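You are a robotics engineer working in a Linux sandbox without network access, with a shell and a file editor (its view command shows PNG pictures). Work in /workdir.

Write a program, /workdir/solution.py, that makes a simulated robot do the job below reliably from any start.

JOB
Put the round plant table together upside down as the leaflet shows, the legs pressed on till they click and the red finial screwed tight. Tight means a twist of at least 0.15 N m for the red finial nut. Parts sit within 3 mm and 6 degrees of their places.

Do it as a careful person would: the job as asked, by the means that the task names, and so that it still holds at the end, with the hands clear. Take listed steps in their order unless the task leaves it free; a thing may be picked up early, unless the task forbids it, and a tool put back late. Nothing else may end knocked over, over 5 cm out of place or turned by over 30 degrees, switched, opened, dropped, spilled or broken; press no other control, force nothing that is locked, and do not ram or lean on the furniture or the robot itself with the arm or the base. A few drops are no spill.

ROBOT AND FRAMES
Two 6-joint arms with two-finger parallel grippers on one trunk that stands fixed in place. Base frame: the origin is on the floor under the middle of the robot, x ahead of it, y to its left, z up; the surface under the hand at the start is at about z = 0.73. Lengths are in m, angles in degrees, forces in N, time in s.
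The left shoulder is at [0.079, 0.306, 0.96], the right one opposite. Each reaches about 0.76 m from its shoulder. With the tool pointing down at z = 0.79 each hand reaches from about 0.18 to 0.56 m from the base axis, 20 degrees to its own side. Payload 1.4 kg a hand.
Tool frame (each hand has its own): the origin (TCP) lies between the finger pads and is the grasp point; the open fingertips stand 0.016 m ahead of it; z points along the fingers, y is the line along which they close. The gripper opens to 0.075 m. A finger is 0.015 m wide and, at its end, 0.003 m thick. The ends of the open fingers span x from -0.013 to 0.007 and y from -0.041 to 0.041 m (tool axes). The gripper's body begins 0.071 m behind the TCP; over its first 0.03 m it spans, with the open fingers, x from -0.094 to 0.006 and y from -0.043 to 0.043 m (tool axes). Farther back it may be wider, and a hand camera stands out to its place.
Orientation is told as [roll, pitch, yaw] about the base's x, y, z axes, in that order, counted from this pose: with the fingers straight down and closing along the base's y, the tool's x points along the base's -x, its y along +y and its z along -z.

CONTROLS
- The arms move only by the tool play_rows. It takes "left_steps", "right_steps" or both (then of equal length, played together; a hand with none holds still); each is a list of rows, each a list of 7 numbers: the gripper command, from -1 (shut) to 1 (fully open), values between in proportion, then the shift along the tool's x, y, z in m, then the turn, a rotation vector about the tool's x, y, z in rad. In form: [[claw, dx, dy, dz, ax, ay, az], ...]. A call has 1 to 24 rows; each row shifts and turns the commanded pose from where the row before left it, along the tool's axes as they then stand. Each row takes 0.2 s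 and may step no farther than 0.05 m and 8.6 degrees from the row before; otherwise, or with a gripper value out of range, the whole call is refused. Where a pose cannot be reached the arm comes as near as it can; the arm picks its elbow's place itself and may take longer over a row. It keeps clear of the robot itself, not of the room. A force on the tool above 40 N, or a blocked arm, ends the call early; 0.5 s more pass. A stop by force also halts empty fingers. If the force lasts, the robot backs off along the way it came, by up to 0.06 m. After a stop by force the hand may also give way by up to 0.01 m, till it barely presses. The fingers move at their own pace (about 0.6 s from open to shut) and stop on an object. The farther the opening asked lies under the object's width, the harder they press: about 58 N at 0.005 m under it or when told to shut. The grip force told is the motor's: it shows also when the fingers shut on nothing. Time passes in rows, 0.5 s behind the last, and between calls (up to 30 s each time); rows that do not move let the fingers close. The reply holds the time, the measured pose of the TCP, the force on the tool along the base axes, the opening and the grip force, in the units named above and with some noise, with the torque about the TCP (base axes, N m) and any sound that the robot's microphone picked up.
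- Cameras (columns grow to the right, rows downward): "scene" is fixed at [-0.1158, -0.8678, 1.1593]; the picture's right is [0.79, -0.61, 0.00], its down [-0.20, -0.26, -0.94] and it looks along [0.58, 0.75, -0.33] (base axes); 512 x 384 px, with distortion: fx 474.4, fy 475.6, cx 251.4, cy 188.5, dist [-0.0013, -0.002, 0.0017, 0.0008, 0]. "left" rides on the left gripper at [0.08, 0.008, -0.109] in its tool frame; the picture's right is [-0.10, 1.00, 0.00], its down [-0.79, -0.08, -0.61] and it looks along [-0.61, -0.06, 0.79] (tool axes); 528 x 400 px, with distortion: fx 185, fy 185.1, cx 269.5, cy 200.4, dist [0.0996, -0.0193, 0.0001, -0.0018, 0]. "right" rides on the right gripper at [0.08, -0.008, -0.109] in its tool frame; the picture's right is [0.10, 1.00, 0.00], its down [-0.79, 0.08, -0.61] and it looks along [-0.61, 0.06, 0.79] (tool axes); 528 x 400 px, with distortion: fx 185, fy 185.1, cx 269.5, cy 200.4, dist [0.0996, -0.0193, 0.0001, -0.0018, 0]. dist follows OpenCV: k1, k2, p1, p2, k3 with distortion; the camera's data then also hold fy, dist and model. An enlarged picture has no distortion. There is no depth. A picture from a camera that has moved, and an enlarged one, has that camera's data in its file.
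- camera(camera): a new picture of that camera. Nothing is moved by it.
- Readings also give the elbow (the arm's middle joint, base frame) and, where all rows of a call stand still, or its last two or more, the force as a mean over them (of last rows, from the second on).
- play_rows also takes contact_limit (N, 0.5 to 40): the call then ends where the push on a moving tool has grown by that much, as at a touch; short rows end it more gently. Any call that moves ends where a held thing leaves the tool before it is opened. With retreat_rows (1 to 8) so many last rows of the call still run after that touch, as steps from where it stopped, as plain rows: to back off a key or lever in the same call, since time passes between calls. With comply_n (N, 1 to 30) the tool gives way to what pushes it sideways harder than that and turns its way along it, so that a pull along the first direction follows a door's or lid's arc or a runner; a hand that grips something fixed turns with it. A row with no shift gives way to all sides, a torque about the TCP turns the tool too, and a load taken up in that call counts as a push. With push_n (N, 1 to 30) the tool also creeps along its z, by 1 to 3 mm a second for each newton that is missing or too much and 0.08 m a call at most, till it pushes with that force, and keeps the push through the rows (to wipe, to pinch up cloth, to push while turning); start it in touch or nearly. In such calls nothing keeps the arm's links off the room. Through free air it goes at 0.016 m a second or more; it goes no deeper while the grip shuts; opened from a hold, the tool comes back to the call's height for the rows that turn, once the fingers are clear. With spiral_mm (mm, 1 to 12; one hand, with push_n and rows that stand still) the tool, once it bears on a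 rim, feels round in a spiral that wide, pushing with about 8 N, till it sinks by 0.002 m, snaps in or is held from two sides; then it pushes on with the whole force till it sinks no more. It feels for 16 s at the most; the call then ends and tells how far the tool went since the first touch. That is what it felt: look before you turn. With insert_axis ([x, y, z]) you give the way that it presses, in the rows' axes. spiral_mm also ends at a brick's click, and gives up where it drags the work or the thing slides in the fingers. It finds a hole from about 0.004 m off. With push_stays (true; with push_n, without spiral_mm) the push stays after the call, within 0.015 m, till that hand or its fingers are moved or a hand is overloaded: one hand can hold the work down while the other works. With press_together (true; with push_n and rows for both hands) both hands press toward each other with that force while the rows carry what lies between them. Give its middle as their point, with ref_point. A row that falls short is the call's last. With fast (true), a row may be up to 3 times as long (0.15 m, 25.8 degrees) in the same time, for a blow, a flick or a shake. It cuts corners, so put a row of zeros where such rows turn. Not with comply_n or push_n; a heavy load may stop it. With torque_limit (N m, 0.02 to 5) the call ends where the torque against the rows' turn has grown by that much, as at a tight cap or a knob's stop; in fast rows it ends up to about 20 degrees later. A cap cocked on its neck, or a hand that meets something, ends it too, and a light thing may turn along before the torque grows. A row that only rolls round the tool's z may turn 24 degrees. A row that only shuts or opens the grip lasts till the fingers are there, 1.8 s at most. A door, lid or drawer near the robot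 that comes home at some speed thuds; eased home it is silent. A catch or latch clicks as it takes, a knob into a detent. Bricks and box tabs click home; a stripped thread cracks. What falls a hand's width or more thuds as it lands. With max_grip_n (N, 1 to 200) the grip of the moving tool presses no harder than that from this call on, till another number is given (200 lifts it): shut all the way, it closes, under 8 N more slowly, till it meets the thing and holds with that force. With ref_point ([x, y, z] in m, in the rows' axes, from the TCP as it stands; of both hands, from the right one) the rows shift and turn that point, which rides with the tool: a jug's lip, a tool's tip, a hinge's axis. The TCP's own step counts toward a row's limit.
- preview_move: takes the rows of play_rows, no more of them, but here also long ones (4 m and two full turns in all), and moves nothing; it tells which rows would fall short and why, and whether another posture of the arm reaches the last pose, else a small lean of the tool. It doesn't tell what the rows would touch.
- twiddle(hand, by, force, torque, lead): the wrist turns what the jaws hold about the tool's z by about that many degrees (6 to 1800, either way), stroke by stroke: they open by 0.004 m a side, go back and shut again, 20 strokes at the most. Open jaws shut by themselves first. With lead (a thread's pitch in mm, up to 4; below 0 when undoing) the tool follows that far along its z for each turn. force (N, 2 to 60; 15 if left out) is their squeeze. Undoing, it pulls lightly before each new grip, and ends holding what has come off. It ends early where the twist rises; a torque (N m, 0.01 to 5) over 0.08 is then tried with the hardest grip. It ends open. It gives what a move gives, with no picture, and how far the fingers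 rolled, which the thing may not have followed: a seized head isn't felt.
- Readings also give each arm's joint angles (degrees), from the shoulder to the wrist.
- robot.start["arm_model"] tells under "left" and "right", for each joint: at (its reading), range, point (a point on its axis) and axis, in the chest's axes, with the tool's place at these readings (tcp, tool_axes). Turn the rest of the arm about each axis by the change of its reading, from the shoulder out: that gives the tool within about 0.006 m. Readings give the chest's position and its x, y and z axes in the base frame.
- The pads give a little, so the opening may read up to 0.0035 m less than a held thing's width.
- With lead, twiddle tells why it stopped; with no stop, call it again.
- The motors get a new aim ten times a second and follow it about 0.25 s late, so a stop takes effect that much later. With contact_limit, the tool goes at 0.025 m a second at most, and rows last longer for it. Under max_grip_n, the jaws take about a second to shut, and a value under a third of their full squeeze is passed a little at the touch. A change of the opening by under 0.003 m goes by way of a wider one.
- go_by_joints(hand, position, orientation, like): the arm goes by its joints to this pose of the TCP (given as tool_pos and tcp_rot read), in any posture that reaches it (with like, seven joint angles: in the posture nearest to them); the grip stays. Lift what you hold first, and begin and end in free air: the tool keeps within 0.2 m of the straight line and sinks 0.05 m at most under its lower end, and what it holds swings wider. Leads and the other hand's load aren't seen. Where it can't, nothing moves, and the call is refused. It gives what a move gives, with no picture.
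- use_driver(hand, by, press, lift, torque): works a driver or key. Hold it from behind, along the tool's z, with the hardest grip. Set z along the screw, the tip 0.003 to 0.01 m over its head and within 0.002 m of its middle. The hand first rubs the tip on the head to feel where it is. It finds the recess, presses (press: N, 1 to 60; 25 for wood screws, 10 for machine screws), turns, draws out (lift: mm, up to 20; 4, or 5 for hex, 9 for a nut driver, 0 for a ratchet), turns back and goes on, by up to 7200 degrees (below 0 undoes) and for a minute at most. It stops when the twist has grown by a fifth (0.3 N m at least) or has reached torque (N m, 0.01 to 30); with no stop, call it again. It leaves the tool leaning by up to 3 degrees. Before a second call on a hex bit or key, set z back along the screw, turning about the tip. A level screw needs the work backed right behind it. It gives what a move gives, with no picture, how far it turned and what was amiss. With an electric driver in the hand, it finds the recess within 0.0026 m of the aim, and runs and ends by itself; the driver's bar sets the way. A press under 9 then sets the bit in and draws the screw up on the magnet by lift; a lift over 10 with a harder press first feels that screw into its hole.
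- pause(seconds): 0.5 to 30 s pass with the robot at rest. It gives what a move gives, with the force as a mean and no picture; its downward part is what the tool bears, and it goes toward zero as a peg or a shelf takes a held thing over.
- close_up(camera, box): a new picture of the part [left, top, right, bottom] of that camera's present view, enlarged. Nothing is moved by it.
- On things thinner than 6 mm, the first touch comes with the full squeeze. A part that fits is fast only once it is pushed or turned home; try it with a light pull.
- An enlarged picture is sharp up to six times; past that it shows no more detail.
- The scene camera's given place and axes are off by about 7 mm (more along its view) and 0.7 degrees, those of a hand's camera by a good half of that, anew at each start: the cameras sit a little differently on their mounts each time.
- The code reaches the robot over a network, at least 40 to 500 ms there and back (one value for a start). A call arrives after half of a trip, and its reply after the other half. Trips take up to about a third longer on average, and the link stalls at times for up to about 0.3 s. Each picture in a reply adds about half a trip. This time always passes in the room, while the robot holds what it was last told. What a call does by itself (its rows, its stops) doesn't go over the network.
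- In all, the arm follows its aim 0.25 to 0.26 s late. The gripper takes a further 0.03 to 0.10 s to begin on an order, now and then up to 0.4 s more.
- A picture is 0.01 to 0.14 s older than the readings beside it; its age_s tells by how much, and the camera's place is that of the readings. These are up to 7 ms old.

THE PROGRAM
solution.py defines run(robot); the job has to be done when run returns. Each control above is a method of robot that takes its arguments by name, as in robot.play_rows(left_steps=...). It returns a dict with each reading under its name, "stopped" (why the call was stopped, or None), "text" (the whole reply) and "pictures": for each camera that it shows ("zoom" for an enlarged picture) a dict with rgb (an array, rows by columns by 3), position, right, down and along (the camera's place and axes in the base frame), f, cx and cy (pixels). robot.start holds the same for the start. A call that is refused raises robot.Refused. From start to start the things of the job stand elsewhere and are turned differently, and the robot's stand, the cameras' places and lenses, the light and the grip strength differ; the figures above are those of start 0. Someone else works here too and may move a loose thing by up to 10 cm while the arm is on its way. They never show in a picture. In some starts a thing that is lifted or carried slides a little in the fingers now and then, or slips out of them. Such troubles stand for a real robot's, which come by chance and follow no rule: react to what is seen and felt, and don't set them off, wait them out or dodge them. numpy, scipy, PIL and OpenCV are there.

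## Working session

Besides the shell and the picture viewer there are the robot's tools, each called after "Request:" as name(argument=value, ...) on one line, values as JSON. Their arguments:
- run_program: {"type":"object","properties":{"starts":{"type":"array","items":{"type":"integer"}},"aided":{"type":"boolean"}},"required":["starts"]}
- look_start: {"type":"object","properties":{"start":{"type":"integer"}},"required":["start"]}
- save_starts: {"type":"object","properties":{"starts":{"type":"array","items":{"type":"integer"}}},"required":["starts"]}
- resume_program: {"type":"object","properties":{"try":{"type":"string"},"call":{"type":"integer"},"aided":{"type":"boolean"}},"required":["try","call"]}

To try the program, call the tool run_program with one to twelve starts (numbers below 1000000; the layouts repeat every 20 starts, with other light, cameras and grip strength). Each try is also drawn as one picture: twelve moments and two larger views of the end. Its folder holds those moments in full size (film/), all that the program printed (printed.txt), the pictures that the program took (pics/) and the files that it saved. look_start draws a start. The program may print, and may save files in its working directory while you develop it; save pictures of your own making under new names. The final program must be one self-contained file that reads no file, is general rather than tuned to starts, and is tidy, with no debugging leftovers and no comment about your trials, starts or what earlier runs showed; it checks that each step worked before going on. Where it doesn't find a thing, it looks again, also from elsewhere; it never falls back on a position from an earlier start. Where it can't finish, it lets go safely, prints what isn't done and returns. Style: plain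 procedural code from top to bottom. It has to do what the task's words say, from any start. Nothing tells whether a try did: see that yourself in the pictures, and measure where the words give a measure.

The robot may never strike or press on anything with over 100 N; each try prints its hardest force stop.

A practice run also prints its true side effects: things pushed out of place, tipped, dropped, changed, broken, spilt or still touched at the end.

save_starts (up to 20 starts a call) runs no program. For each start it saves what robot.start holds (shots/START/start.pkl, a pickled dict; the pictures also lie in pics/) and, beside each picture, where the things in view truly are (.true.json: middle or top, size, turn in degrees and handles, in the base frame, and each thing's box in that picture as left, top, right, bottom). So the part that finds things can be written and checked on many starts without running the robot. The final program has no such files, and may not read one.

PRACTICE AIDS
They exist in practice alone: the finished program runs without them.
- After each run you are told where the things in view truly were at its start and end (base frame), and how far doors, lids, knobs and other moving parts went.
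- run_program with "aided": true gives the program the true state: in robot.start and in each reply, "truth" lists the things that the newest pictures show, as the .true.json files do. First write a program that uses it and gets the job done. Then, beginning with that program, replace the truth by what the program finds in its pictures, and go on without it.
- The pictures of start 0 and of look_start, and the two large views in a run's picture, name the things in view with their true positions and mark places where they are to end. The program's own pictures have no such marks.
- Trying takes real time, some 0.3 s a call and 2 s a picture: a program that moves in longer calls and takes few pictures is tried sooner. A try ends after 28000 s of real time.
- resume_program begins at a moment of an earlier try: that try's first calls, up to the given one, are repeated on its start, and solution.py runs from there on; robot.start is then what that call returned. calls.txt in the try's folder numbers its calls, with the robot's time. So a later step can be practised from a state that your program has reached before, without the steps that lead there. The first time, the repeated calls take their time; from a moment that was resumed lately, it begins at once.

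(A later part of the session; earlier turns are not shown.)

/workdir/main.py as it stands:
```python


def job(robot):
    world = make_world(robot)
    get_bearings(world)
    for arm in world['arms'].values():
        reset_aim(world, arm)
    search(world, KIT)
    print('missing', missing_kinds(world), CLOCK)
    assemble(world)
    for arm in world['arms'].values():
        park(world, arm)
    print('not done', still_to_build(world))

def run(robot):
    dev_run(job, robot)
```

```bash
cd /workdir && ls && wc -l src/*.py main.py && cat mk.sh n.sh ed.py && cat src/a_geom.py
```

```text
W.pkl
build.py
dev.py
e1.py
e2.py
e3.py
e4.py
e5.py
e6.py
e7.py
ed.py
grid.py
kin.py
kv.py
m1.py
m2.py
m3.py
m4.py
m5.py
m6.py
m7.py
m8.py
main.py
mk.sh
mont.py
n.sh
pics
runs
shots
solution.py
src
start0
t1.py
t10.py
t11.py
t12.py
t13.py
t14.py
t15.py
t16.py
t17.py
t18.py
t2.py
t3.py
t4.py
t5.py
t6.py
t7.py
t8.py
t9.py
tab.py
v
x13.pkl
   211 src/a_geom.py
   112 src/b_shapes.py
   153 src/c_vision.py
   383 src/d_arm.py
   160 src/e_look.py
   248 src/f_find.py
   184 src/g_plan.py
   116 src/h_watch.py
   278 src/i_work.py
    56 src/y_dev.py
    16 main.py
  1917 total
#!/bin/bash
# usage: mk.sh main.py
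cat /workdir/src/[a-y]_*.py $1 > /workdir/solution.py
python3 -m pyflakes /workdir/solution.py 2>/dev/null | head; python3 -c "import ast;ast.parse(open('/workdir/solution.py').read())"
#!/bin/bash
# n.sh run start from to [pattern]
awk -v a=$3 -v b=$4 '$1>=a && $1<=b' /workdir/runs/$(printf %03d $1)_start$2/notes.txt | grep -E "${5:-.}" | sed -E 's/ \[\[.*\]\]$//; s/^([0-9]+) [0-9]+s/\1/' | cut -c1-${W:-220}
def sub(p,*pairs):
    p='/workdir/src/'+p;s=open(p).read()
    for a,b in pairs:
        assert s.count(a)==1,(p,a,s.count(a))
        s=s.replace(a,b)
    open(p,'w').write(s)
def func(p,name,text):
    import re
    p='/workdir/src/'+p;s=open(p).read()
    a=s.index('\ndef '+name+'(')+1;m=re.search(r'\n\n\n(?=\S)',s[a:]);b=a+m.start()+1 if m else len(s)
    text=text.strip('\n')
    open(p,'w').write(s[:a]+text+'\n'+s[b:] if text else s[:a-2]+s[b:])
"""Puts the round plant table together upside down, in the order of its leaflet.

Every part, the parts board and the hands have a solid model. Poses are found by fitting the edges of these models
to the pictures. The parts board is the reference: each picture of a hand camera tells where that hand truly is, and
this feeds a running calibration of the arm.
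"""
import itertools

import cv2
import numpy as np
from scipy.sparse.csgraph import dijkstra
from scipy.spatial import ConvexHull

MM = 0.001
DEG = np.pi / 180
X, Y, Z = np.eye(3)
HANDS = ('left', 'right')


class Setback(Exception):
    """A step did not work out; the job goes on from what is seen then."""


class Stop(Setback):
    """The robot ended a move early."""


# ---------------------------------------------------------------------------------------------------------- poses

def turn(vector):
    """The rotation matrix of a rotation vector."""
    return cv2.Rodrigues(np.array(vector, float))[0]


def turn_vector(rotation):
    return cv2.Rodrigues(np.ascontiguousarray(rotation))[0].ravel()


def pose(position=(0, 0, 0), rotation=np.eye(3)):
    T = np.eye(4)
    T[:3, :3], T[:3, 3] = rotation, position
    return T


def inverse(T):
    return np.linalg.inv(T)


def apply(T, points):
    return np.asarray(points) @ T[:3, :3].T + T[:3, 3]


def shifted(T, by):
    return pose(T[:3, 3] + by, T[:3, :3])


def nudged(T, twist):
    """T shifted by twist[:3] and turned about its own origin by twist[3:], both in the outer axes."""
    R = turn(twist[3:]) @ T[:3, :3]
    return pose(T[:3, 3] + twist[:3], 1.5 * R - 0.5 * R @ R.T @ R)


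def twist_between(A, B):
    """The twist that nudges A to B."""
    return np.concatenate([B[:3, 3] - A[:3, 3], turn_vector(B[:3, :3] @ A[:3, :3].T)])


def length(vectors):
    return np.sqrt(np.sum(np.square(vectors), axis=-1))


def unit(vectors):
    return vectors / np.maximum(length(vectors), 1e-12)[..., None]


def angle_between(a, b):
    return np.arccos(np.clip(unit(a) @ unit(b), -1, 1))


def swing(a, b):
    """The least rotation that takes direction a to direction b."""
    axis = np.cross(a, b)
    if length(axis) < 1e-9:
        axis = np.cross(a, [0.3, 0.5, 0.8])
    return turn(unit(axis) * angle_between(a, b))


# --------------------------------------------------------------------------------------------------------- solids

COLOURS = dict(bench=(205, 175, 130), felt=(125, 138, 135), beech=(200, 155, 112), pine=(205, 165, 100),
               dowel=(190, 160, 115), walnut=(72, 48, 38), cherry=(180, 105, 60), red=(145, 52, 36),
               brass=(170, 135, 60), hole=(50, 28, 16), hand=(46, 44, 42), paper=(215, 208, 200))
PAINT = {name: index for index, name in enumerate(COLOURS)}
PALETTE = np.array(list(COLOURS.values()), float)


def hull(paint, corners_mm):
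    """A convex solid round the given corners."""
    corners = np.array(corners_mm, float) * MM
    planes = ConvexHull(corners).equations
    planes = planes[np.unique(planes.round(6) + 0.0, axis=0, return_index=True)[1]]
    on = np.abs(corners @ planes[:, :3].T + planes[:, 3]) < 1e-7
    edges = [corners[[i, j]] for i, j in itertools.combinations(range(len(corners)), 2) if np.sum(on[i] & on[j]) > 1]
    middle = (corners.min(0) + corners.max(0)) / 2
    return dict(paint=PAINT[paint], planes=planes, corners=corners, edges=np.array(edges), middle=middle,
                reach=length(corners - middle).max())


def box(paint, xs, ys, zs, yaw=0.0):
    return hull(paint, np.array(list(itertools.product(xs, ys, zs))) @ turn(yaw * Z).T)


def lathe(paint, profile_mm, at_mm=(0, 0)):
    """A solid turned about an upright axis; the profile lists (radius, height) from below."""
    profile = np.array([(0, profile_mm[0][1]), *profile_mm, (0, profile_mm[-1][1])], float) * MM
    radii, heights = profile[:, 0], profile[:, 1] + 2e-6 * np.arange(len(profile))
    foot = np.array([*at_mm, 0]) * MM
    return dict(paint=PAINT[paint], radii=radii, heights=heights, slopes=np.diff(radii) / np.diff(heights), foot=foot,
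                middle=foot + Z * (heights[0] + heights[-1]) / 2, reach=np.hypot(radii.max(), np.ptp(heights) / 2))


def hole(radius_mm, at_mm, height_mm):
    """The mouth of a hole, as a dark disc in a level face."""
    return lathe('hole', [(radius_mm, height_mm - 0.03), (radius_mm, height_mm + 0.03)], at_mm)


def ray_hits(solid, eye, rays):
    """Distance to a solid along each ray (inf for a miss), and the normal there."""
    each = np.arange(len(rays))
    if 'planes' in solid:
        normals, offsets = solid['planes'][:, :3], solid['planes'][:, 3]
        rate = rays @ normals.T + 1e-13
        t = -(normals @ eye + offsets) / rate
        entry = np.where(rate < 0, t, -np.inf)
        face = entry.argmax(1)
        depth = entry[each, face]
        return np.where((depth > 0) & (depth < np.where(rate > 0, t, np.inf).min(1)), depth, np.inf), normals[face]
    lead = rays @ (solid['middle'] - eye)
    start = eye - solid['foot'] + lead[:, None] * rays
    low, high, slopes = solid['heights'][:-1], solid['heights'][1:], solid['slopes']
    radius = solid['radii'][:-1] + slopes * (start[:, 2:] - low)
    growth = slopes * rays[:, 2:]
    a = np.sum(rays[:, :2] ** 2, 1, keepdims=True) - growth ** 2 + 1e-13
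    b = np.sum(start[:, :2] * rays[:, :2], 1, keepdims=True) - radius * growth
    c = np.sum(start[:, :2] ** 2, 1, keepdims=True) - radius ** 2
    square = b * b - a * c
    t = (-b - np.sqrt(np.abs(square))) / a
    z = start[:, 2:] + t * rays[:, 2:]
    t = np.where((square >= 0) & (z >= low) & (z <= high) & (t + lead[:, None] > 0), t, np.inf)
    band = t.argmin(1)
    t = t[each, band]
    outward = unit((start + np.where(np.isfinite(t), t, 0)[:, None] * rays)[:, :2])
    return t + lead, unit(np.column_stack([outward, -slopes[band]]))


def cast(bodies, eye, rays):
    """What each ray meets first: distance, normal, paint and the body's index (-1: the bench)."""
    depth, normal = np.full(len(rays), 9.0), np.tile(Z, (len(rays), 1))
    paint, owner = np.full(len(rays), PAINT['bench']), np.full(len(rays), -1)
    for index, body in enumerate(bodies):
        R = body['T'][:3, :3]
        local_eye, local_rays = (eye - body['T'][:3, 3]) @ R, rays @ R
        for solid in body['solids']:
            to = solid['middle'] - local_eye
            tangent = to @ to - solid['reach'] ** 2
            near = np.flatnonzero(local_rays @ to > (np.sqrt(tangent) if tangent > 0 else -9))
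            if len(near):
                t, n = ray_hits(solid, local_eye, local_rays[near])
                first = t < depth[near]
                near = near[first]
                depth[near], normal[near], paint[near], owner[near] = t[first], n[first] @ R.T, solid['paint'], index
    return depth, normal, paint, owner


def solid_distance(solid, points):
    """About how far points lie outside a solid; below zero inside."""
    if 'planes' in solid:
        return (points @ solid['planes'][:, :3].T + solid['planes'][:, 3]).max(-1)
    heights, z = solid['heights'], points[..., 2]
    side = length((points - solid['foot'])[..., :2]) - np.interp(z, heights[1:-1], solid['radii'][1:-1])
    ends = np.maximum(heights[0] - z, z - heights[-1])
    return np.where((side > 0) & (ends > 0), np.hypot(side, ends), np.maximum(side, ends))


def along_lines(lines, spacing):
    """Evenly spaced points on line segments, with their directions."""
    spans = lines[:, 1] - lines[:, 0]
    counts = np.round(length(spans) / spacing + 0.2).astype(int)
    which = np.repeat(np.arange(len(lines)), counts)
    share = (np.arange(len(which)) - np.repeat(np.cumsum(counts) - counts, counts) + 0.5) / counts[which]
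    return lines[which, 0] + share[:, None] * spans[which], unit(spans)[which]


def ring(radius, height, angles):
    return np.stack(np.broadcast_arrays(radius * np.cos(angles), radius * np.sin(angles), height), -1)


def solid_edges(solid, eye, spacing):
    """Points and directions on all creases of a solid and on its outline as seen from eye."""
    if 'planes' in solid:
        return along_lines(solid['edges'], spacing)
    radii, heights, eye = solid['radii'], solid['heights'], eye - solid['foot']
    cosine = (radii[:-1] + solid['slopes'] * (eye[2] - heights[:-1])) / (length(eye[:2]) + 1e-9)
    bands = np.tile(np.flatnonzero(np.abs(cosine) < 1), 2)
    angles = np.arctan2(eye[1], eye[0]) + np.arccos(cosine[bands]) * np.repeat([1, -1], len(bands) // 2)
    found = [along_lines(np.stack([ring(radii[bands + k], heights[bands + k], angles) for k in (0, 1)], 1), spacing)]
    bends = np.abs(np.diff(np.arctan2(np.diff(heights), np.diff(radii))))
    for k in np.flatnonzero(bends > 15 * DEG) + 1:
        angles = np.linspace(0, 2 * np.pi, max(8, int(2 * np.pi * radii[k] / spacing)), endpoint=False)
        found.append((ring(radii[k], heights[k], angles), ring(1.0, 0.0, angles + np.pi / 2)))
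    return np.vstack([points for points, _ in found]) + solid['foot'], np.vstack([ways for _, ways in found])
```

```bash
cd /workdir && cat src/i_work.py main.py src/y_dev.py
```

```text
# --------------------------------------------------------------------------------------------- taking and leaving parts

def park(world, arm):
    """Takes an arm out of the way, to its own side."""
    goal = np.array([55 * arm['side'], 0, 10, 80, 0, 0]) * DEG
    if length(goal - arm['angles']) > 5 * DEG:
        travel(world, arm, goal)


def held_part(arm):
    return dict(arm['held'], T=hand_pose(arm) @ arm['grip'])


def measure_grip(world, arm, view, shift, tilt):
    """Measures how the held part sits between the fingers; since it was last known it may have slid by shift and tilt."""
    hand = hand_pose(arm)
    pinch, axes = hand @ pose(PINCH), np.kron(np.eye(2), hand[:3, :3])
    bare, fits = dict(view, hands=hand_bodies(hand, arm['opening'])), []
    for widening, lean in ((1, 0), (3, 0), (3, -12), (3, 12), (4, -25), (4, 25)):
        information = axes @ spread(np.array(shift) * widening, np.array(tilt) * widening) @ axes.T
        steps = search_steps(resolution(view, pinch[:3, 3]) * widening * (max(shift) + max(tilt) * 0.04) / MM)
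        fits.append(fit_pose([bare], [held_part(arm)], scenery(world), pinch, information, steps[:1] + steps,
                             pinch @ pose(rotation=turn(lean * DEG * Y))))
        if fits[-1]['share'] > 0.75:
            break
    best = max(fits, key=lambda fit: fit['share'])
    note('grip', twist_between(np.eye(4), inverse(pinch) @ best['T']), [f['share'] for f in fits], best['count'], arm['opening'] / MM)  # DEV
    keep(world, 'grip', bare, part=held_part(arm), best=dict(held_part(arm), T=best['T'] @ inverse(pinch) @ held_part(arm)['T']), hand=hand, opening=arm['opening'], shift=shift, tilt=tilt)  # DEV
    if best['share'] > 0.4:
        arm['grip'] = inverse(hand) @ best['T'] @ pose(-PINCH) @ arm['grip']


def back_off(world, arm, way):
    """Moves the hand by as much of this way as the arm can reach."""
    for share in (1, 0.7, 0.4):
        T = shifted(hand_pose(arm), share * way)
        if room_in_joints(posture_for(arm, T)) > 0:
            return glide(world, arm, T)


def let_go(world, arm, opening):
    """Eases the arm, opens the fingers and draws them back."""
    ease(world, arm)
    if arm['held']:
        arm['held']['T'], arm['held'] = held_part(arm)['T'], None
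    set_fingers(world, arm, opening)
    back_off(world, arm, -STAND_OFF * hand_pose(arm)[:3, 2])


def take(world, arm, part, step):
    """Picks a loose part up, unless a close look shows that it lies otherwise than the step was planned for."""
    before = part['T']
    park(world, other_arm(world, arm))
    travel(world, arm, reach(arm, step['tool'] @ pose(-STAND_OFF * Z)), step['opening'])
    examine(world, arm, part)
    if part['kind'] in ROUND:
        part['T'] = pose(part['T'][:3, 3], swing(before[:3, 2], part['T'][:3, 2]) @ before[:3, :3])
    tool = part['T'] @ inverse(before) @ step['tool']
    change = twist_between(step['tool'], tool)
    if length(change[:3]) > 0.008 or length(change[3:]) > 6 * DEG:
        return
    glide(world, arm, tool @ pose(-0.024 * Z))
    home_in(world, arm, tool @ pose(-0.022 * Z), [PINCH], (2, 6), 2, tool[:3, 2] / -tool[2, 2])
    glide(world, arm, tool @ pose(-0.001 * Z), pace=0.01)
    home_in(world, arm, tool, [PINCH], (2.5, 1.8), 3)
    set_fingers(world, arm, 0)
    note('closed', arm['opening'] / MM, arm['squeeze'], twist_between(tool, hand_pose(arm)))  # DEV
    if not -5 * MM < arm['opening'] - step['width'] < 4 * MM + 0.02 * step['skew']:
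        let_go(world, arm, max(step['opening'], arm['opening'] + 0.01))
        raise Setback('the fingers missed the %s' % part['kind'])
    offset = apply(inverse(hand_pose(arm)) @ tool, PINCH) - PINCH
    arm.update(held=part, grip=shifted(step['grip'], offset * [1, 0, 1]))
    world['views'] = []
    back_off(world, arm, LIFT * Z)
    view = look(world, arm['name'], surroundings(held_part(arm), 0.012))
    measure_grip(world, arm, view, np.array([2, 0.7, 2]) * MM, np.array([2, 3, 2]) * DEG + 0.2 * step['skew'])


def set_down(world, arm, step):
    """Leaves the held part on the felt."""
    travel(world, arm, reach(arm, shifted(step['tool'], 0.03 * Z)))
    observe(world, arm)
    glide(world, arm, shifted(step['tool'], 0.006 * Z))
    home_in(world, arm, shifted(step['tool'], 0.003 * Z), [PINCH], (1.5, 2), 2)
    bear(world, arm, [reach(arm, shifted(step['tool'], height * MM * Z)) for height in (1, -1, -3)], 0, PINCH)
    let_go(world, arm, step['opening'])


# ---------------------------------------------------------------------------------------------- joining the parts

# How far each part slides on over its dowels, tenons or stud.
ENTRY = dict(rail=10 * MM, leg=16 * MM, lower=21 * MM, upper=21 * MM, nut=7 * MM, foot=9 * MM)
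MOUTHS = {kind: np.array([solid['middle'] for solid in SOLIDS[kind]
                          if solid['paint'] == PAINT['hole'] and solid['middle'][2] < MM]) for kind in KIT}


def tool_over(world, arm, place, offset):
    """The hand's pose that holds its part at this offset from a place on the table's top."""
    return shifted(world['top']['T'] @ place, offset) @ inverse(arm['grip'])


def offsets_from(world, part, place):
    """How far the mouths of a part's holes are from where they belong."""
    return apply(part['T'], MOUTHS[part['kind']]) - apply(world['top']['T'] @ place, MOUTHS[part['kind']])


def sight(world, arm, place):
    """Finds the hand, the table and the held part in one close picture of the place."""
    around = ring(0.05, np.array([[-0.01], [0.02]]), np.arange(8) * np.pi / 4).reshape(-1, 3)
    view = look(world, arm['name'], np.vstack([apply(world['top']['T'] @ place, around), points_of(held_part(arm))]))
    if locate_hand(world, arm, [view]):
        locate_top(world, view)
    measure_grip(world, arm, view, np.array([1, 0.4, 1]) * MM, np.array([0.7, 2, 0.7]) * DEG)


def stirring(count, force):
    """Level forces that go round, grow and end, to help a part find its way and slide on."""
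    return ring(np.append(np.linspace(0.3, 1, count - 2), [0, 0]) * force, 0.0, np.arange(count) * 60 * DEG)


def press(world, arm, place, heights, forces, first=()):
    """Leads the held part through these heights over its place under these forces, and tells how high it stays."""
    postures = [*first, *(reach(arm, tool_over(world, arm, place, height * Z)) for height in heights)]
    bear(world, arm, postures, forces, arm['grip'][:3, 3])
    note('press', heights[-1] / MM, forces[-1] * MM, list(offsets_from(world, held_part(arm), place)), arm['force'] * MM)  # DEV
    return offsets_from(world, held_part(arm), place)[:, 2].max()


def start_on(world, arm, place, aside):
    """Lines the held part up just over its dowels and dips it onto them; tells how high it then is."""
    kind, seat = arm['held']['kind'], (world['top']['T'] @ place)[:3, 3]
    entry, shoulder = ENTRY[kind], np.eye(6)[1]
    # A leg comes down outside its corner, since the rails' ends leave it next to no room.
    outside = (kind == 'leg') * 0.08 * (seat - world['top']['T'][:3, 3]) * [1, 1, 0]
    glide(world, arm, tool_over(world, arm, place, outside + (entry + 8 * MM) * Z))
    home_in(world, arm, tool_over(world, arm, place, outside + (entry + 7 * MM) * Z), apply(arm['grip'], MOUTHS[kind]), (4, 4), 3)
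    sight(world, arm, place)
    # The dip is the shoulder's alone, which makes its way certain.
    motion = jacobian(joint_frames(arm, arm['angles']), seat + entry * Z)[:3] @ shoulder
    way = motion / -motion[2]
    home_in(world, arm, tool_over(world, arm, place, aside + (entry - 0.5 * MM) * Z - 4 * MM * way),
            apply(arm['grip'], MOUTHS[kind]), (0.7, 3), 7, way)
    gap = offsets_from(world, held_part(arm), place)[:, 2].max() - entry
    dip = [arm['angles'] + shoulder * depth / -motion[2] for depth in np.linspace(0.3, 1, 3) * (gap + 3.5 * MM)]
    return press(world, arm, place, entry - np.array([5, 6]) * MM, np.array([0, 0, 0, 0, 0, -1])[:, None] * Z, dip + dip[-1:])


def mount(world, arm, place):
    """Puts the held part on its dowels or tenons and presses it home; a leg has to click."""
    kind = arm['held']['kind']
    world['heard'] = ''
    for attempt in range(6):
        height = start_on(world, arm, place, ring(1.2 * MM * (attempt > 1), 0.0, attempt * np.pi / 2))
        if abs(height - ENTRY[kind]) < 3.5 * MM:
            height = press(world, arm, place, [ENTRY[kind] - 4 * MM] * 14, stirring(14, 2.2) - Z)
        if height > ENTRY[kind] - 3.5 * MM:
            continue
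        height = press(world, arm, place, [height / 2, 0, 0, 0], np.array([1, 3, 5, 5])[:, None] * -Z)
        for force in (7, 10):
            if 'snap' in world['heard'] if kind == 'leg' else height < 0.5 * MM:
                break
            height = press(world, arm, place, [0] * 10, stirring(10, 2) - force * Z)
        if kind == 'leg' and 'snap' in world['heard']:
            return note('final', kind, attempt)
        ease(world, arm)
        sight(world, arm, place)
        note('final', kind, attempt, list(offsets_from(world, held_part(arm), place)))  # DEV
        if kind != 'leg' and length(offsets_from(world, held_part(arm), place) + 0.7 * MM * Z).max() < 2.8 * MM:
            return
    raise Setback('the %s does not go on' % kind)


def stroke_for(world, arm, T, grip, opening):
    """The longest run of tool poses that turns a round part at T clockwise."""
    tools = T @ symmetries('nut')[::-1] @ inverse(grip)
    usable = strain(arm, tools) < 1.0
    usable[usable] = np.isfinite(crowding(arm, tools[usable], opening, make_body('nut', T), scenery(world)))
    runs = [list(itertools.takewhile(lambda k: usable[k], (first + np.arange(13)) % 24)) for first in range(24)]
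    return tools[max(runs, key=len)]


def screw(world, arm, place, opening):
    start_on(world, arm, place, 0)
    T = world['top']['T'] @ place
    tools, height = stroke_for(world, arm, T, arm['grip'], opening), (inverse(T) @ held_part(arm)['T'])[2, 3]
    note('stroke', len(tools))
    for stroke in range(24):
        try:
            bear(world, arm, [reach(arm, shifted(tool, height * Z)) for tool in [*tools[1:], tools[-1]]], -3 * Z, arm['grip'][:3, 3], pace=0.043, torque_limit=0.25)
        except Stop as e:
            note('stop', e, inverse(T) @ held_part(arm)['T'])
            break
        height = (inverse(T) @ held_part(arm)['T'])[2, 3] + 0.5 * MM
        note('turned', stroke, inverse(T) @ held_part(arm)['T'], arm['force'] * MM)
        ease(world, arm)
        if stroke < 2: sight(world, arm, place)
        set_fingers(world, arm, opening + 4 * MM)
        follow(world, arm, [reach(arm, shifted(tool, (height + 4 * MM) * Z)) for tool in [*tools[::-1], tools[0]]], pace=0.043)
        home_in(world, arm, shifted(tools[0], height * Z), [PINCH], (2, 2), 2)
        set_fingers(world, arm, 0)
    ease(world, arm)
    sight(world, arm, place)
    note('final nut', inverse(T) @ held_part(arm)['T'])


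def confirm(world, arm, part, place):
    """Counts a part that was let go as built in, if a close picture shows it in its place."""
    view = look(world, arm['name'], surroundings(part, 0.05))
    locate_hand(world, arm, [view])
    fit = fit_part(world, [view], part, spread(2 * MM, 3 * DEG), 0.003, without(scenery(world), part))
    note('confirm', part['kind'], list(offsets_from(world, fit, place)), fit['T'], fit['share'], fit['count'])  # DEV
    keep(world, 'confirm', view, part=dict(part), best=fit)  # DEV
    part.update(place=place, T=world['top']['T'] @ place)


def install(world, part):
    """Brings a loose part to its place, with as many changes of grip as that takes."""
    place = next_place(world, part)
    goal = world['top']['T'] @ place
    for _ in range(14):
        step = next_step(world, part, goal)
        arm = step['arm']
        if not arm['held']:
            take(world, arm, part, step)
        elif step['T'] is not goal:
            set_down(world, arm, step)
        else:
            if part['kind'] == 'nut':
                step['tool'] = stroke_for(world, arm, goal, arm['grip'], step['opening'])[0]
            place = level_pose(place @ inverse(goal) @ step['tool'] @ arm['grip'], place[2, 3])
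            travel(world, arm, reach(arm, shifted(step['tool'], LIFT * Z)))
            locate_top(world, observe(world, arm))
            if part['kind'] == 'nut':
                screw(world, arm, place, step['opening'])
            else:
                mount(world, arm, place)
            let_go(world, arm, step['opening'])
            return confirm(world, arm, part, place)
    raise Setback('the %s gets no nearer to its place' % part['kind'])


# --------------------------------------------------------------------------------------------------- the whole job

def still_to_build(world):
    built = [part['kind'] for part in world['parts'] if 'place' in part]
    return [kind for kind, count in KIT.items() for _ in range(count - built.count(kind))]


def choose_part(world, kind):
    """The part to go on with: one that is in hand, else the handiest of this kind that has given the least trouble."""
    for arm in world['arms'].values():
        if arm['held']:
            return arm['held']
    if missing_kinds(world):
        search(world, [kind])
    parts = [part for part in loose_parts(world) if part['kind'] == kind]
    if not parts:
        raise Setback('no %s is to be seen' % kind)
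    return min(parts, key=lambda part: part.get('tries', 0) + min(length(middle_of(part) - arm['base'])
                                                                  for arm in world['arms'].values()))


def assemble(world):
    setbacks = 0
    while still_to_build(world) and setbacks < 4:
        try:
            part = choose_part(world, still_to_build(world)[0])
            note('=====', part['kind'], part['T'])  # DEV
            checkpoint(world)  # DEV
            part['tries'] = part.get('tries', 0) + 1
            install(world, part)
            setbacks = 0
        except Setback as setback:
            print('Setback:', setback)
            note('SETBACK', setback)  # DEV
            setbacks += 1


def job(robot):
    world = make_world(robot)
    get_bearings(world)
    for arm in world['arms'].values():
        reset_aim(world, arm)
    search(world, KIT)
    print('missing', missing_kinds(world), CLOCK)
    assemble(world)
    for arm in world['arms'].values():
        park(world, arm)
    print('not done', still_to_build(world))

def run(robot):
    dev_run(job, robot)


# DEVBLOCK
import pickle, time, traceback
NOTES = []
CLOCK = [0.0, 0]
ECHO = [False]
def fmt(a):
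    if isinstance(a, np.ndarray):
        if a.shape == (6,): return '[%.1f %.1f %.1f|%.2f %.2f %.2f]' % (*(a[:3] / MM), *(a[3:] / DEG))
        if a.shape == (3,): return '(%.1f %.1f %.1f)' % tuple(a / MM)
        if a.shape == (4, 4): return '<%.1f %.1f %.1f yaw %.1f tilt %.1f>' % (*(a[:3, 3] / MM), np.arctan2(a[1, 0], a[0, 0]) / DEG, np.arccos(np.clip(a[2, 2], -1, 1)) / DEG)
        return np.array2string(a, precision=3, suppress_small=True)
    if isinstance(a, (float, np.floating)): return '%.3g' % a
    if isinstance(a, (list, tuple)): return '[' + ' '.join(fmt(b) for b in a) + ']'
    return str(a)
def note(*a):
    line = '%d %.0fs ' % (CLOCK[1], CLOCK[0]) + ' '.join(fmt(b) for b in a)
    NOTES.append(line)
    if ECHO[0]: print(line)
class Recorder:
    def __init__(self, robot):
        self.robot, self.start, self.Refused, self.log = robot, robot.start, robot.Refused, []
    def __getattr__(self, name):
        def call(**k):
            t = time.time()
            try:
                r = getattr(self.robot, name)(**k)
            except self.Refused as e:
                self.log.append((name, k, str(e), 0)); note('REFUSED', name, e); raise
            self.log.append((name, k, r, time.time() - t))
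            CLOCK[0] = r.get('clock', CLOCK[0]); CLOCK[1] = len(self.log)
            extra = [l for l in r['text'].split('\n') if not l.startswith(('clock', 'left_', 'right_', 'chest', 'taken', 'left joints', 'right joints')) and 'times; it has' not in l]
            if extra or r['stopped']: note('TEXT', name, r['stopped'], extra)
            return r
        return call
def dev_run(job, robot):
    rec = Recorder(robot); t = time.time(); c = time.process_time()
    try:
        job(rec)
    except Exception:
        print(traceback.format_exc()[-900:])
    print('calls', len(rec.log), 'pics', sum(n in ('camera', 'close_up') for n, *_ in rec.log), 'real %.0f cpu %.0f' % (time.time() - t, time.process_time() - c))
    open('notes.txt', 'w').write('\n'.join(NOTES) + '\n')
    pickle.dump(KEPT, open('kept.pkl', 'wb'))
    slim = lambda r: r if isinstance(r, str) else dict(r, pictures={c: {k: v for k, v in p.items() if k != 'rgb'} for c, p in r['pictures'].items()})
    pickle.dump((rec.start, [(n, k, slim(r), t) for n, k, r, t in rec.log]), open('log.pkl', 'wb'))
KEPT = []
def keep(world, tag, view, **more):
    v = dict(view, rgb=cv2.imencode('.png', view['rgb'].astype(np.uint8))[1]); v.pop('maps', None)
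    KEPT.append(dict(tag=tag, call=CLOCK[1], view=v, scenery=[dict(b) for b in scenery(world)], gains=dict(world['gains']), **more))
def checkpoint(world):
    pickle.dump(dict(world, robot=None, lenses={k: dict(v, rgb=None) for k, v in world['lenses'].items()}, views=[]), open('world_%d.pkl' % CLOCK[1], 'wb'))
def restore(robot, path):
    world = pickle.load(open(path, 'rb')); world['robot'] = robot
    return world
```

```bash
cd /workdir && cat src/b_shapes.py src/c_vision.py
```

```text
# ------------------------------------------------------------------------------------------ the kit and the hands

BENCH_Z = 0.73
BOARD_HEIGHT = 9 * MM
CORNERS = [(60, 60), (-60, 60), (-60, -60), (60, -60)]
RAIL_DOWELS = [at for a in (-28, 28) for b in (-60, 60) for at in ((a, b), (b, a))]
LEG_PEGS = [(85, y) for y in (169, 231, 293, 355)]
TENON_SPAN = 60 * np.sqrt(2)
STRETCHER_ARMS = [box('cherry', (side * 12.5, side * 99), (-12, 12), (0, 12)) for side in (-1, 1)] + [
    hole(5.2, (side * TENON_SPAN, 0), z) for side in (-1, 1) for z in (0, 12)]

SOLIDS = dict(
    board=[box('pine', (-149.8, 149.8), (-400, 400), (0, 8)), box('felt', (-149.8, 149.8), (-400, 400), (8, 9))]
    + [box('pine', (121, 130.6), (-15.7, 15.7), (9, 17), yaw * DEG) for yaw in (45, 135, 225, 315)]
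    + [box('pine', (x - 3.9, x + 3.9), (y - 19.9, y + 19.9), (9, 14))
       for x in (34.2, 56.4, 94.2, 116.4) for y in (-204.4, -325.8)]
    + [box('pine', (x - 11.8, x + 11.8), (y - 4.8, y + 4.8), (9, 16.8)) for x in (-100, -35) for y in (-210, -320)]
    + [lathe('dowel', [(4.4, 9), (4.4, 21)], at) for at in LEG_PEGS],
    top=[lathe('beech', [(113, 0), (120, 3), (120, 10), (113, 16)])]
    + [lathe('dowel', [(4.9, 16), (4.9, 30.3), (3.6, 32)], at) for at in CORNERS]
    + [lathe('dowel', [(2.9, 16), (2.9, 24.6), (1.9, 26)], at) for at in RAIL_DOWELS],
    rail=[box('walnut', (-45.5, 45.5), (-6.5, 6.5), (0, 30)), hole(3.5, (-28, 0), 0), hole(3.5, (28, 0), 0)],
    leg=[lathe('beech', [(13.4, 0), (13.5, 34), (10, 37), (10, 40), (13.4, 44), (13.5, 47), (10.5, 51), (13, 64),
                         (12.5, 80), (9, 121), (12, 126), (12, 135)]),
         lathe('beech', [(4.5, 135), (4.5, 154.2), (2.7, 156)]), hole(5.3, (0, 0), 0)],
    lower=STRETCHER_ARMS + [box('cherry', (-12.5, 12.5), (-12, 12), (0, 6)),
                            lathe('brass', [(2.9, 6), (2.9, 18), (2.1, 19)])],
    upper=STRETCHER_ARMS + [box('cherry', (-12.5, 12.5), (-12, 12), (6, 12)), hole(3.7, (0, 0), 6),
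                            hole(3.7, (0, 0), 12)],
    nut=[lathe('red', [(10.5, 0), (12.5, 2), (12.5, 12), (9, 16), (4, 18)]), hole(3.6, (0, 0), 0)],
    foot=[lathe('walnut', [(10, 0), (14, 4.4), (14, 14.4), (11, 19.6)]), hole(4.9, (0, 0), 0)])


LEAFLET = [hull('paper', [(x + back, y, z) for x, z in ((0, 0), (152, 263)) for back in (0, 3) for y in (-214, 214)])]
EASEL = [hull('paper', [(x, y, z) for x, z in ((0, 0), (152, 263), (165, 263), (165, 0)) for y in (-214, 214)])]
STAND = [box('hand', (-100, 162), (-430, 430), (782, 850))]


def finger(side):
    """One finger, with its pad in the plane y = 0 of the tool, from slices of (z, back x, inner y, outer y)."""
    slices = [(15.5, -6.2, -0.2, 2.6), (-10.9, -28.6, 0.7, 7.5), (-40, -55, 2.6, 19.8), (-52, -92, 3.4, 24.8),
              (-68, -92, 3.4, 24.8)]
    return [hull('hand', [(x, side * y, z) for z, back, *ys in pair for x in (back, 6.5) for y in ys])
            for pair in zip(slices, slices[1:])]


def surface_points(solids, spacing):
    """Points all over the surface of these solids, corners and edges first."""
    points = []
    for solid in solids:
        if 'planes' in solid:
            points += [solid['corners'], along_lines(solid['edges'], spacing / 2)[0]]
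            steps = np.linspace(0, 1, 2 + int(4 * solid['reach'] / spacing))
            shares = np.array([(a, b, 1 - a - b) for a in steps for b in steps if a + b <= 1])
            points += list(shares @ solid['corners'][ConvexHull(solid['corners']).simplices])
        else:
            profile = np.column_stack([solid['radii'], solid['heights']])
            for radius, height in [*profile, *along_lines(np.stack([profile[:-1], profile[1:]], 1), spacing)[0]]:
                angles = np.linspace(0, 2 * np.pi, 4 + int(10 * radius / spacing), endpoint=False)
                points.append(solid['foot'] + ring(radius, height, angles))
    points, kept = np.vstack(points), []
    while len(points):
        kept.append(points[0])
        points = points[length(points - points[0]) > 0.75 * spacing]
    return np.array(kept)


FINGERS = {side: finger(side) for side in (-1, 1)}
PALM = [box('hand', (-93, 6), (-42, 42), (-88, -62)), box('hand', (-92, -70), (-15, 15), (-108, -88)),
        lathe('hand', [(29, -198), (29, -88)], (-44, 0))]
CAMERA_BOOM = [lathe('hand', [(11, -139), (19, -125), (19, -119), (11, -105)], (85, 0)),
               box('hand', (-15, 70), (-6, 6), (-128, -117))]
FINGER_POINTS = {side: np.vstack([solids[0]['corners'], surface_points(solids[:1], 6 * MM),
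                                  surface_points(solids[1:], 13 * MM)]) for side, solids in FINGERS.items()}
PALM_POINTS = surface_points(PALM, 20 * MM)
BOOM_POINTS = surface_points(CAMERA_BOOM, 13 * MM)
POINTS = {kind: surface_points([s for s in solids if s['paint'] != PAINT['hole']], 8 * MM)
          for kind, solids in SOLIDS.items() if kind not in ('board', 'top')}
POINTS['top'] = ring(0.12, np.array([[0], [0.014]]), np.arange(0, 360, 10) * DEG).reshape(-1, 3)
MIDDLES = {kind: (points[:, 2].max() / 2) * Z for kind, points in POINTS.items()}
KIT = dict(rail=4, leg=4, lower=1, upper=1, nut=1, foot=4)
MATERIALS = dict(rail='walnut', leg='beech', lower='cherry', upper='cherry', nut='red', foot='walnut')
ROUND = ('leg', 'nut', 'foot')

# Which of its own axes a loose part may have pointing up.
UPS = dict(rail=(Z, Y, X, -Y, -X, -Z), leg=(Z, X), lower=(Z, Y, -Y, -Z), upper=(Z, Y, -Y, -Z), nut=(Z, X, -Z),
           foot=(Z, X, -Z))


def make_body(kind, T, **more):
    return dict(kind=kind, solids=SOLIDS[kind], T=T, **more)


def middle_of(part):
    return apply(part['T'], MIDDLES[part['kind']])


def points_of(part):
    return apply(part['T'], POINTS[part['kind']])


def resting_pose(kind, up, yaw):
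    """The pose of a part that rests on the plane z = 0 with its middle over the origin."""
    R = turn(yaw * Z) @ (turn(np.pi * X) if up[2] < 0 else swing(up, Z))
    return pose(-R @ MIDDLES[kind] - ((POINTS[kind] - MIDDLES[kind]) @ up).min() * Z, R)


def hand_bodies(T, opening):
    fingers = [dict(solids=FINGERS[side], T=T @ pose(side * opening / 2 * Y)) for side in (-1, 1)]
    return fingers + [dict(solids=PALM, T=T)]


# ------------------------------------------------------------------------------------------------------- pictures

def make_view(picture):
    """A picture with its lens and the pose T of its camera (x right, y down, z along)."""
    axes = np.column_stack([picture['right'], picture['down'], picture['along']])
    return dict(T=pose(picture['position'], turn(turn_vector(axes))), rgb=np.asarray(picture['rgb'], np.float32),
                f=np.array([picture['f'], picture.get('fy', picture['f'])]), dist=picture.get('dist', np.zeros(5)),
                centre=np.array([picture['cx'], picture['cy']]), size=np.array(picture['rgb'].shape[1::-1]))


def distort(view, ideal):
    k1, k2, p1, p2, k3 = view['dist']
    a, b = ideal[..., 0], ideal[..., 1]
    r2 = np.minimum(a * a + b * b, 4.0)
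    scale = 1 + r2 * (k1 + r2 * (k2 + r2 * k3))
    return np.stack([a * scale + 2 * p1 * a * b + p2 * (r2 + 2 * a * a),
                     b * scale + 2 * p2 * a * b + p1 * (r2 + 2 * b * b)], -1)


def project(view, points):
    local = (points - view['T'][:3, 3]) @ view['T'][:3, :3]
    ideal = np.clip(local[..., :2] / np.maximum(local[..., 2:], 1e-6), -9, 9)
    return view['centre'] + view['f'] * distort(view, ideal)


def pixel_rays(view, pixels):
    seen = ideal = (pixels - view['centre']) / view['f']
    for _ in range(8):
        ideal = ideal + 0.85 * (seen - distort(view, ideal))
    return unit(np.concatenate([ideal, np.ones_like(ideal[..., :1])], -1)) @ view['T'][:3, :3].T


def in_frame(view, pixels, margin=0):
    return np.all((pixels >= margin) & (pixels <= view['size'] - 1 - margin), -1)


def resolution(view, points):
    """Pixels per millimetre at these points."""
    return view['f'][0] * MM / length(points - view['T'][:3, 3])


def in_sight(view, points, bodies):
    """Which points are in the picture and not hidden by the bodies or the hands."""
    rays = points - view['T'][:3, 3]
    depth = cast(bodies + view['hands'], view['T'][:3, 3], unit(rays))[0]
    return in_frame(view, project(view, points), 3) & (depth > length(rays) - 4 * MM)


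def sample(view, pixels):
    """The colours at a two-dimensional array of pixels."""
    return cv2.remap(view['rgb'], pixels.astype(np.float32), None, cv2.INTER_CUBIC, borderMode=cv2.BORDER_REPLICATE)


CONTRAST = np.array([[1 / 3, 1 / 3, 1 / 3], [2, 0, -2], [1.5, -1.5, 0]])


def visible_edges(view, bodies, others, spacing):
    """The edges that the bodies should show: points, pixels, normals in the picture, paint on either side."""
    eye, points, ways = view['T'][:3, 3], [], []
    for body in bodies:
        local_eye = apply(inverse(body['T']), eye)
        for solid in body['solids']:
            at, way = solid_edges(solid, local_eye, spacing * length(solid['middle'] - local_eye) / view['f'][0])
            points.append(apply(body['T'], at))
            ways.append(way @ body['T'][:3, :3].T)
    points, ways = np.vstack(points), np.vstack(ways)
    across = np.cross(ways, unit(points - eye))
    keep = in_frame(view, project(view, points), 4) & (length(across) > 0.3)
    points, ways, across = points[keep], ways[keep], unit(across[keep])
    rays = unit(np.vstack([points - 0.04 * MM * across, points + 0.04 * MM * across]) - eye)
    depth, normal, paint, _ = (a.reshape(2, len(points), *a.shape[1:]) for a in cast(bodies + others, eye, rays))
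    outline = (paint[0] != paint[1]) | (np.abs(depth[0] - depth[1]) > 3 * MM)
    keep = (depth.min(0) > length(points - eye) - 1.5 * MM) & (outline | (np.sum(normal[0] * normal[1], 1) < 0.8))
    keep &= depth.min(0) < length(points - eye) + 1.5 * MM
    points, ways, across = points[keep], ways[keep], across[keep]
    pixels = project(view, points)
    slopes = np.stack([project(view, points + 1e-5 * axis) - pixels for axis in (X, Y, Z)], -1) / 1e-5
    normals = unit(np.einsum('nij,nj->ni', slopes, ways)) @ [[0, 1], [-1, 0]]
    normals *= np.sign(np.einsum('ni,nij,nj->n', normals, slopes, across))[:, None]
    return dict(points=points, pixels=pixels, normals=normals, slopes=np.einsum('ni,nij->nj', normals, slopes),
                paint=paint.T[keep], outline=outline[keep])


def edge_candidates(view, edges, reach):
    """For each expected edge, the offsets (px) and strengths of the likeliest real edges within reach of it."""
    step = max(0.5, reach / 24)
    offsets = np.arange(-np.ceil(reach / step) - 3, np.ceil(reach / step) + 4) * step
    line = edges['pixels'][:, None] + offsets[:, None] * edges['normals'][:, None]
    beside = (edges['normals'] @ [[0, 1], [-1, 0]])[:, None]
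    colours = sum(sample(view, line + k * beside) for k in (-1.5, -0.5, 0.5, 1.5)) / 4
    change = (colours[:, 4:] + 2 * colours[:, 3:-1] - 2 * colours[:, 1:-3] - colours[:, :-4]) @ CONTRAST.T / 4
    expected = (PALETTE[edges['paint'][:, 1]] - PALETTE[edges['paint'][:, 0]]) @ CONTRAST.T
    score = np.where(length(expected)[:, None] > 65, np.einsum('nsc,nc->ns', change, unit(expected)),
                     np.abs(change[..., 0]))
    score = score / (colours.mean((1, 2))[:, None] + 30)
    before, here, after = score[:, :-2], score[:, 1:-1], score[:, 2:]
    peaks = np.where((here > before) & (here >= after) & in_frame(view, line[:, 3:-3], 1), here, 0)
    exact = offsets[3:-3] + step * (before - after) / np.minimum(2 * (before - 2 * here + after), -1e-9)
    best = np.argsort(-peaks, 1)[:, :4]
    peaks = np.take_along_axis(peaks, best, 1)
    strength = np.clip((peaks - 0.015) / 0.05, 0, 1) * peaks / np.maximum(peaks[:, :1], 1e-9)
    return np.where(strength > 0, np.take_along_axis(exact, best, 1), 0), strength


def match_edges(rates, offsets, strength, weight, reach, information, pull):
    """The change of the unknowns that lays the expected edges on real ones, by soft matches that grow ever sharper.

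    rates tells how each edge moves (px) with each unknown; information and pull are the prior. Also returned are the
    information won and how well each edge was met (0 to 1).
    """
    change = np.zeros(rates.shape[1])
    for share in np.linspace(0, 1.25, 11):
        width = (reach / 2) ** max(1 - share, 0) * np.maximum(0.8, reach / 12) ** min(share, 1)
        misses = offsets - (rates @ change)[:, None]
        likely = strength * np.exp(-0.5 * (misses / width[:, None]) ** 2)
        likely /= likely.sum(1, keepdims=True) + 0.08
        met = likely.sum(1)
        sure = weight / (0.6 * width) ** 2
        won = rates.T @ (rates * (sure * met)[:, None])
        change = np.linalg.solve(information + won, information @ pull + rates.T @ (sure * (likely * offsets).sum(1)))
    return change, won, met


def spread(shift, tilt):
    """The information matrix of a pose that is known to these standard deviations."""
    return np.diag(1 / np.concatenate([np.broadcast_to(shift, 3), np.broadcast_to(tilt, 3)]) ** 2)


def fit_pose(views, bodies, others, prior, information, reaches, start=None):
    """Moves the bodies, which ride on the frame prior, till their edges lie on those in the views.

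    Returns that frame's new pose T, the information won, and the share and number of outline points that met a real edge.
    """
    T, local = prior if start is None else start, inverse(prior)
    for reach in reaches:
        moved = [dict(body, T=T @ local @ body['T']) for body in bodies]
        parts = []
        for view in views:
            edges = visible_edges(view, moved, others + view.get('hands', []), 4 + reach / 4)
            if len(edges['points']):
                rates = np.hstack([edges['slopes'], np.cross(edges['points'] - T[:3, 3], edges['slopes'])])
                weight = np.where(edges['outline'], 1.0, 0.5) * min(0.5, 40 / len(rates))
                parts.append((rates, *edge_candidates(view, edges, reach), weight, np.full(len(rates), float(reach)),
                              edges['outline']))
        if not parts:
            return dict(T=T, won=np.zeros((6, 6)), share=0.0, count=0)
        *data, outline = (np.concatenate(column) for column in zip(*parts))
        change, won, met = match_edges(*data, information, twist_between(T, prior))
        T = nudged(T, change)
    count = met[outline].sum()
    return dict(T=T, won=won, share=count / max(outline.sum(), 1), count=count)
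```

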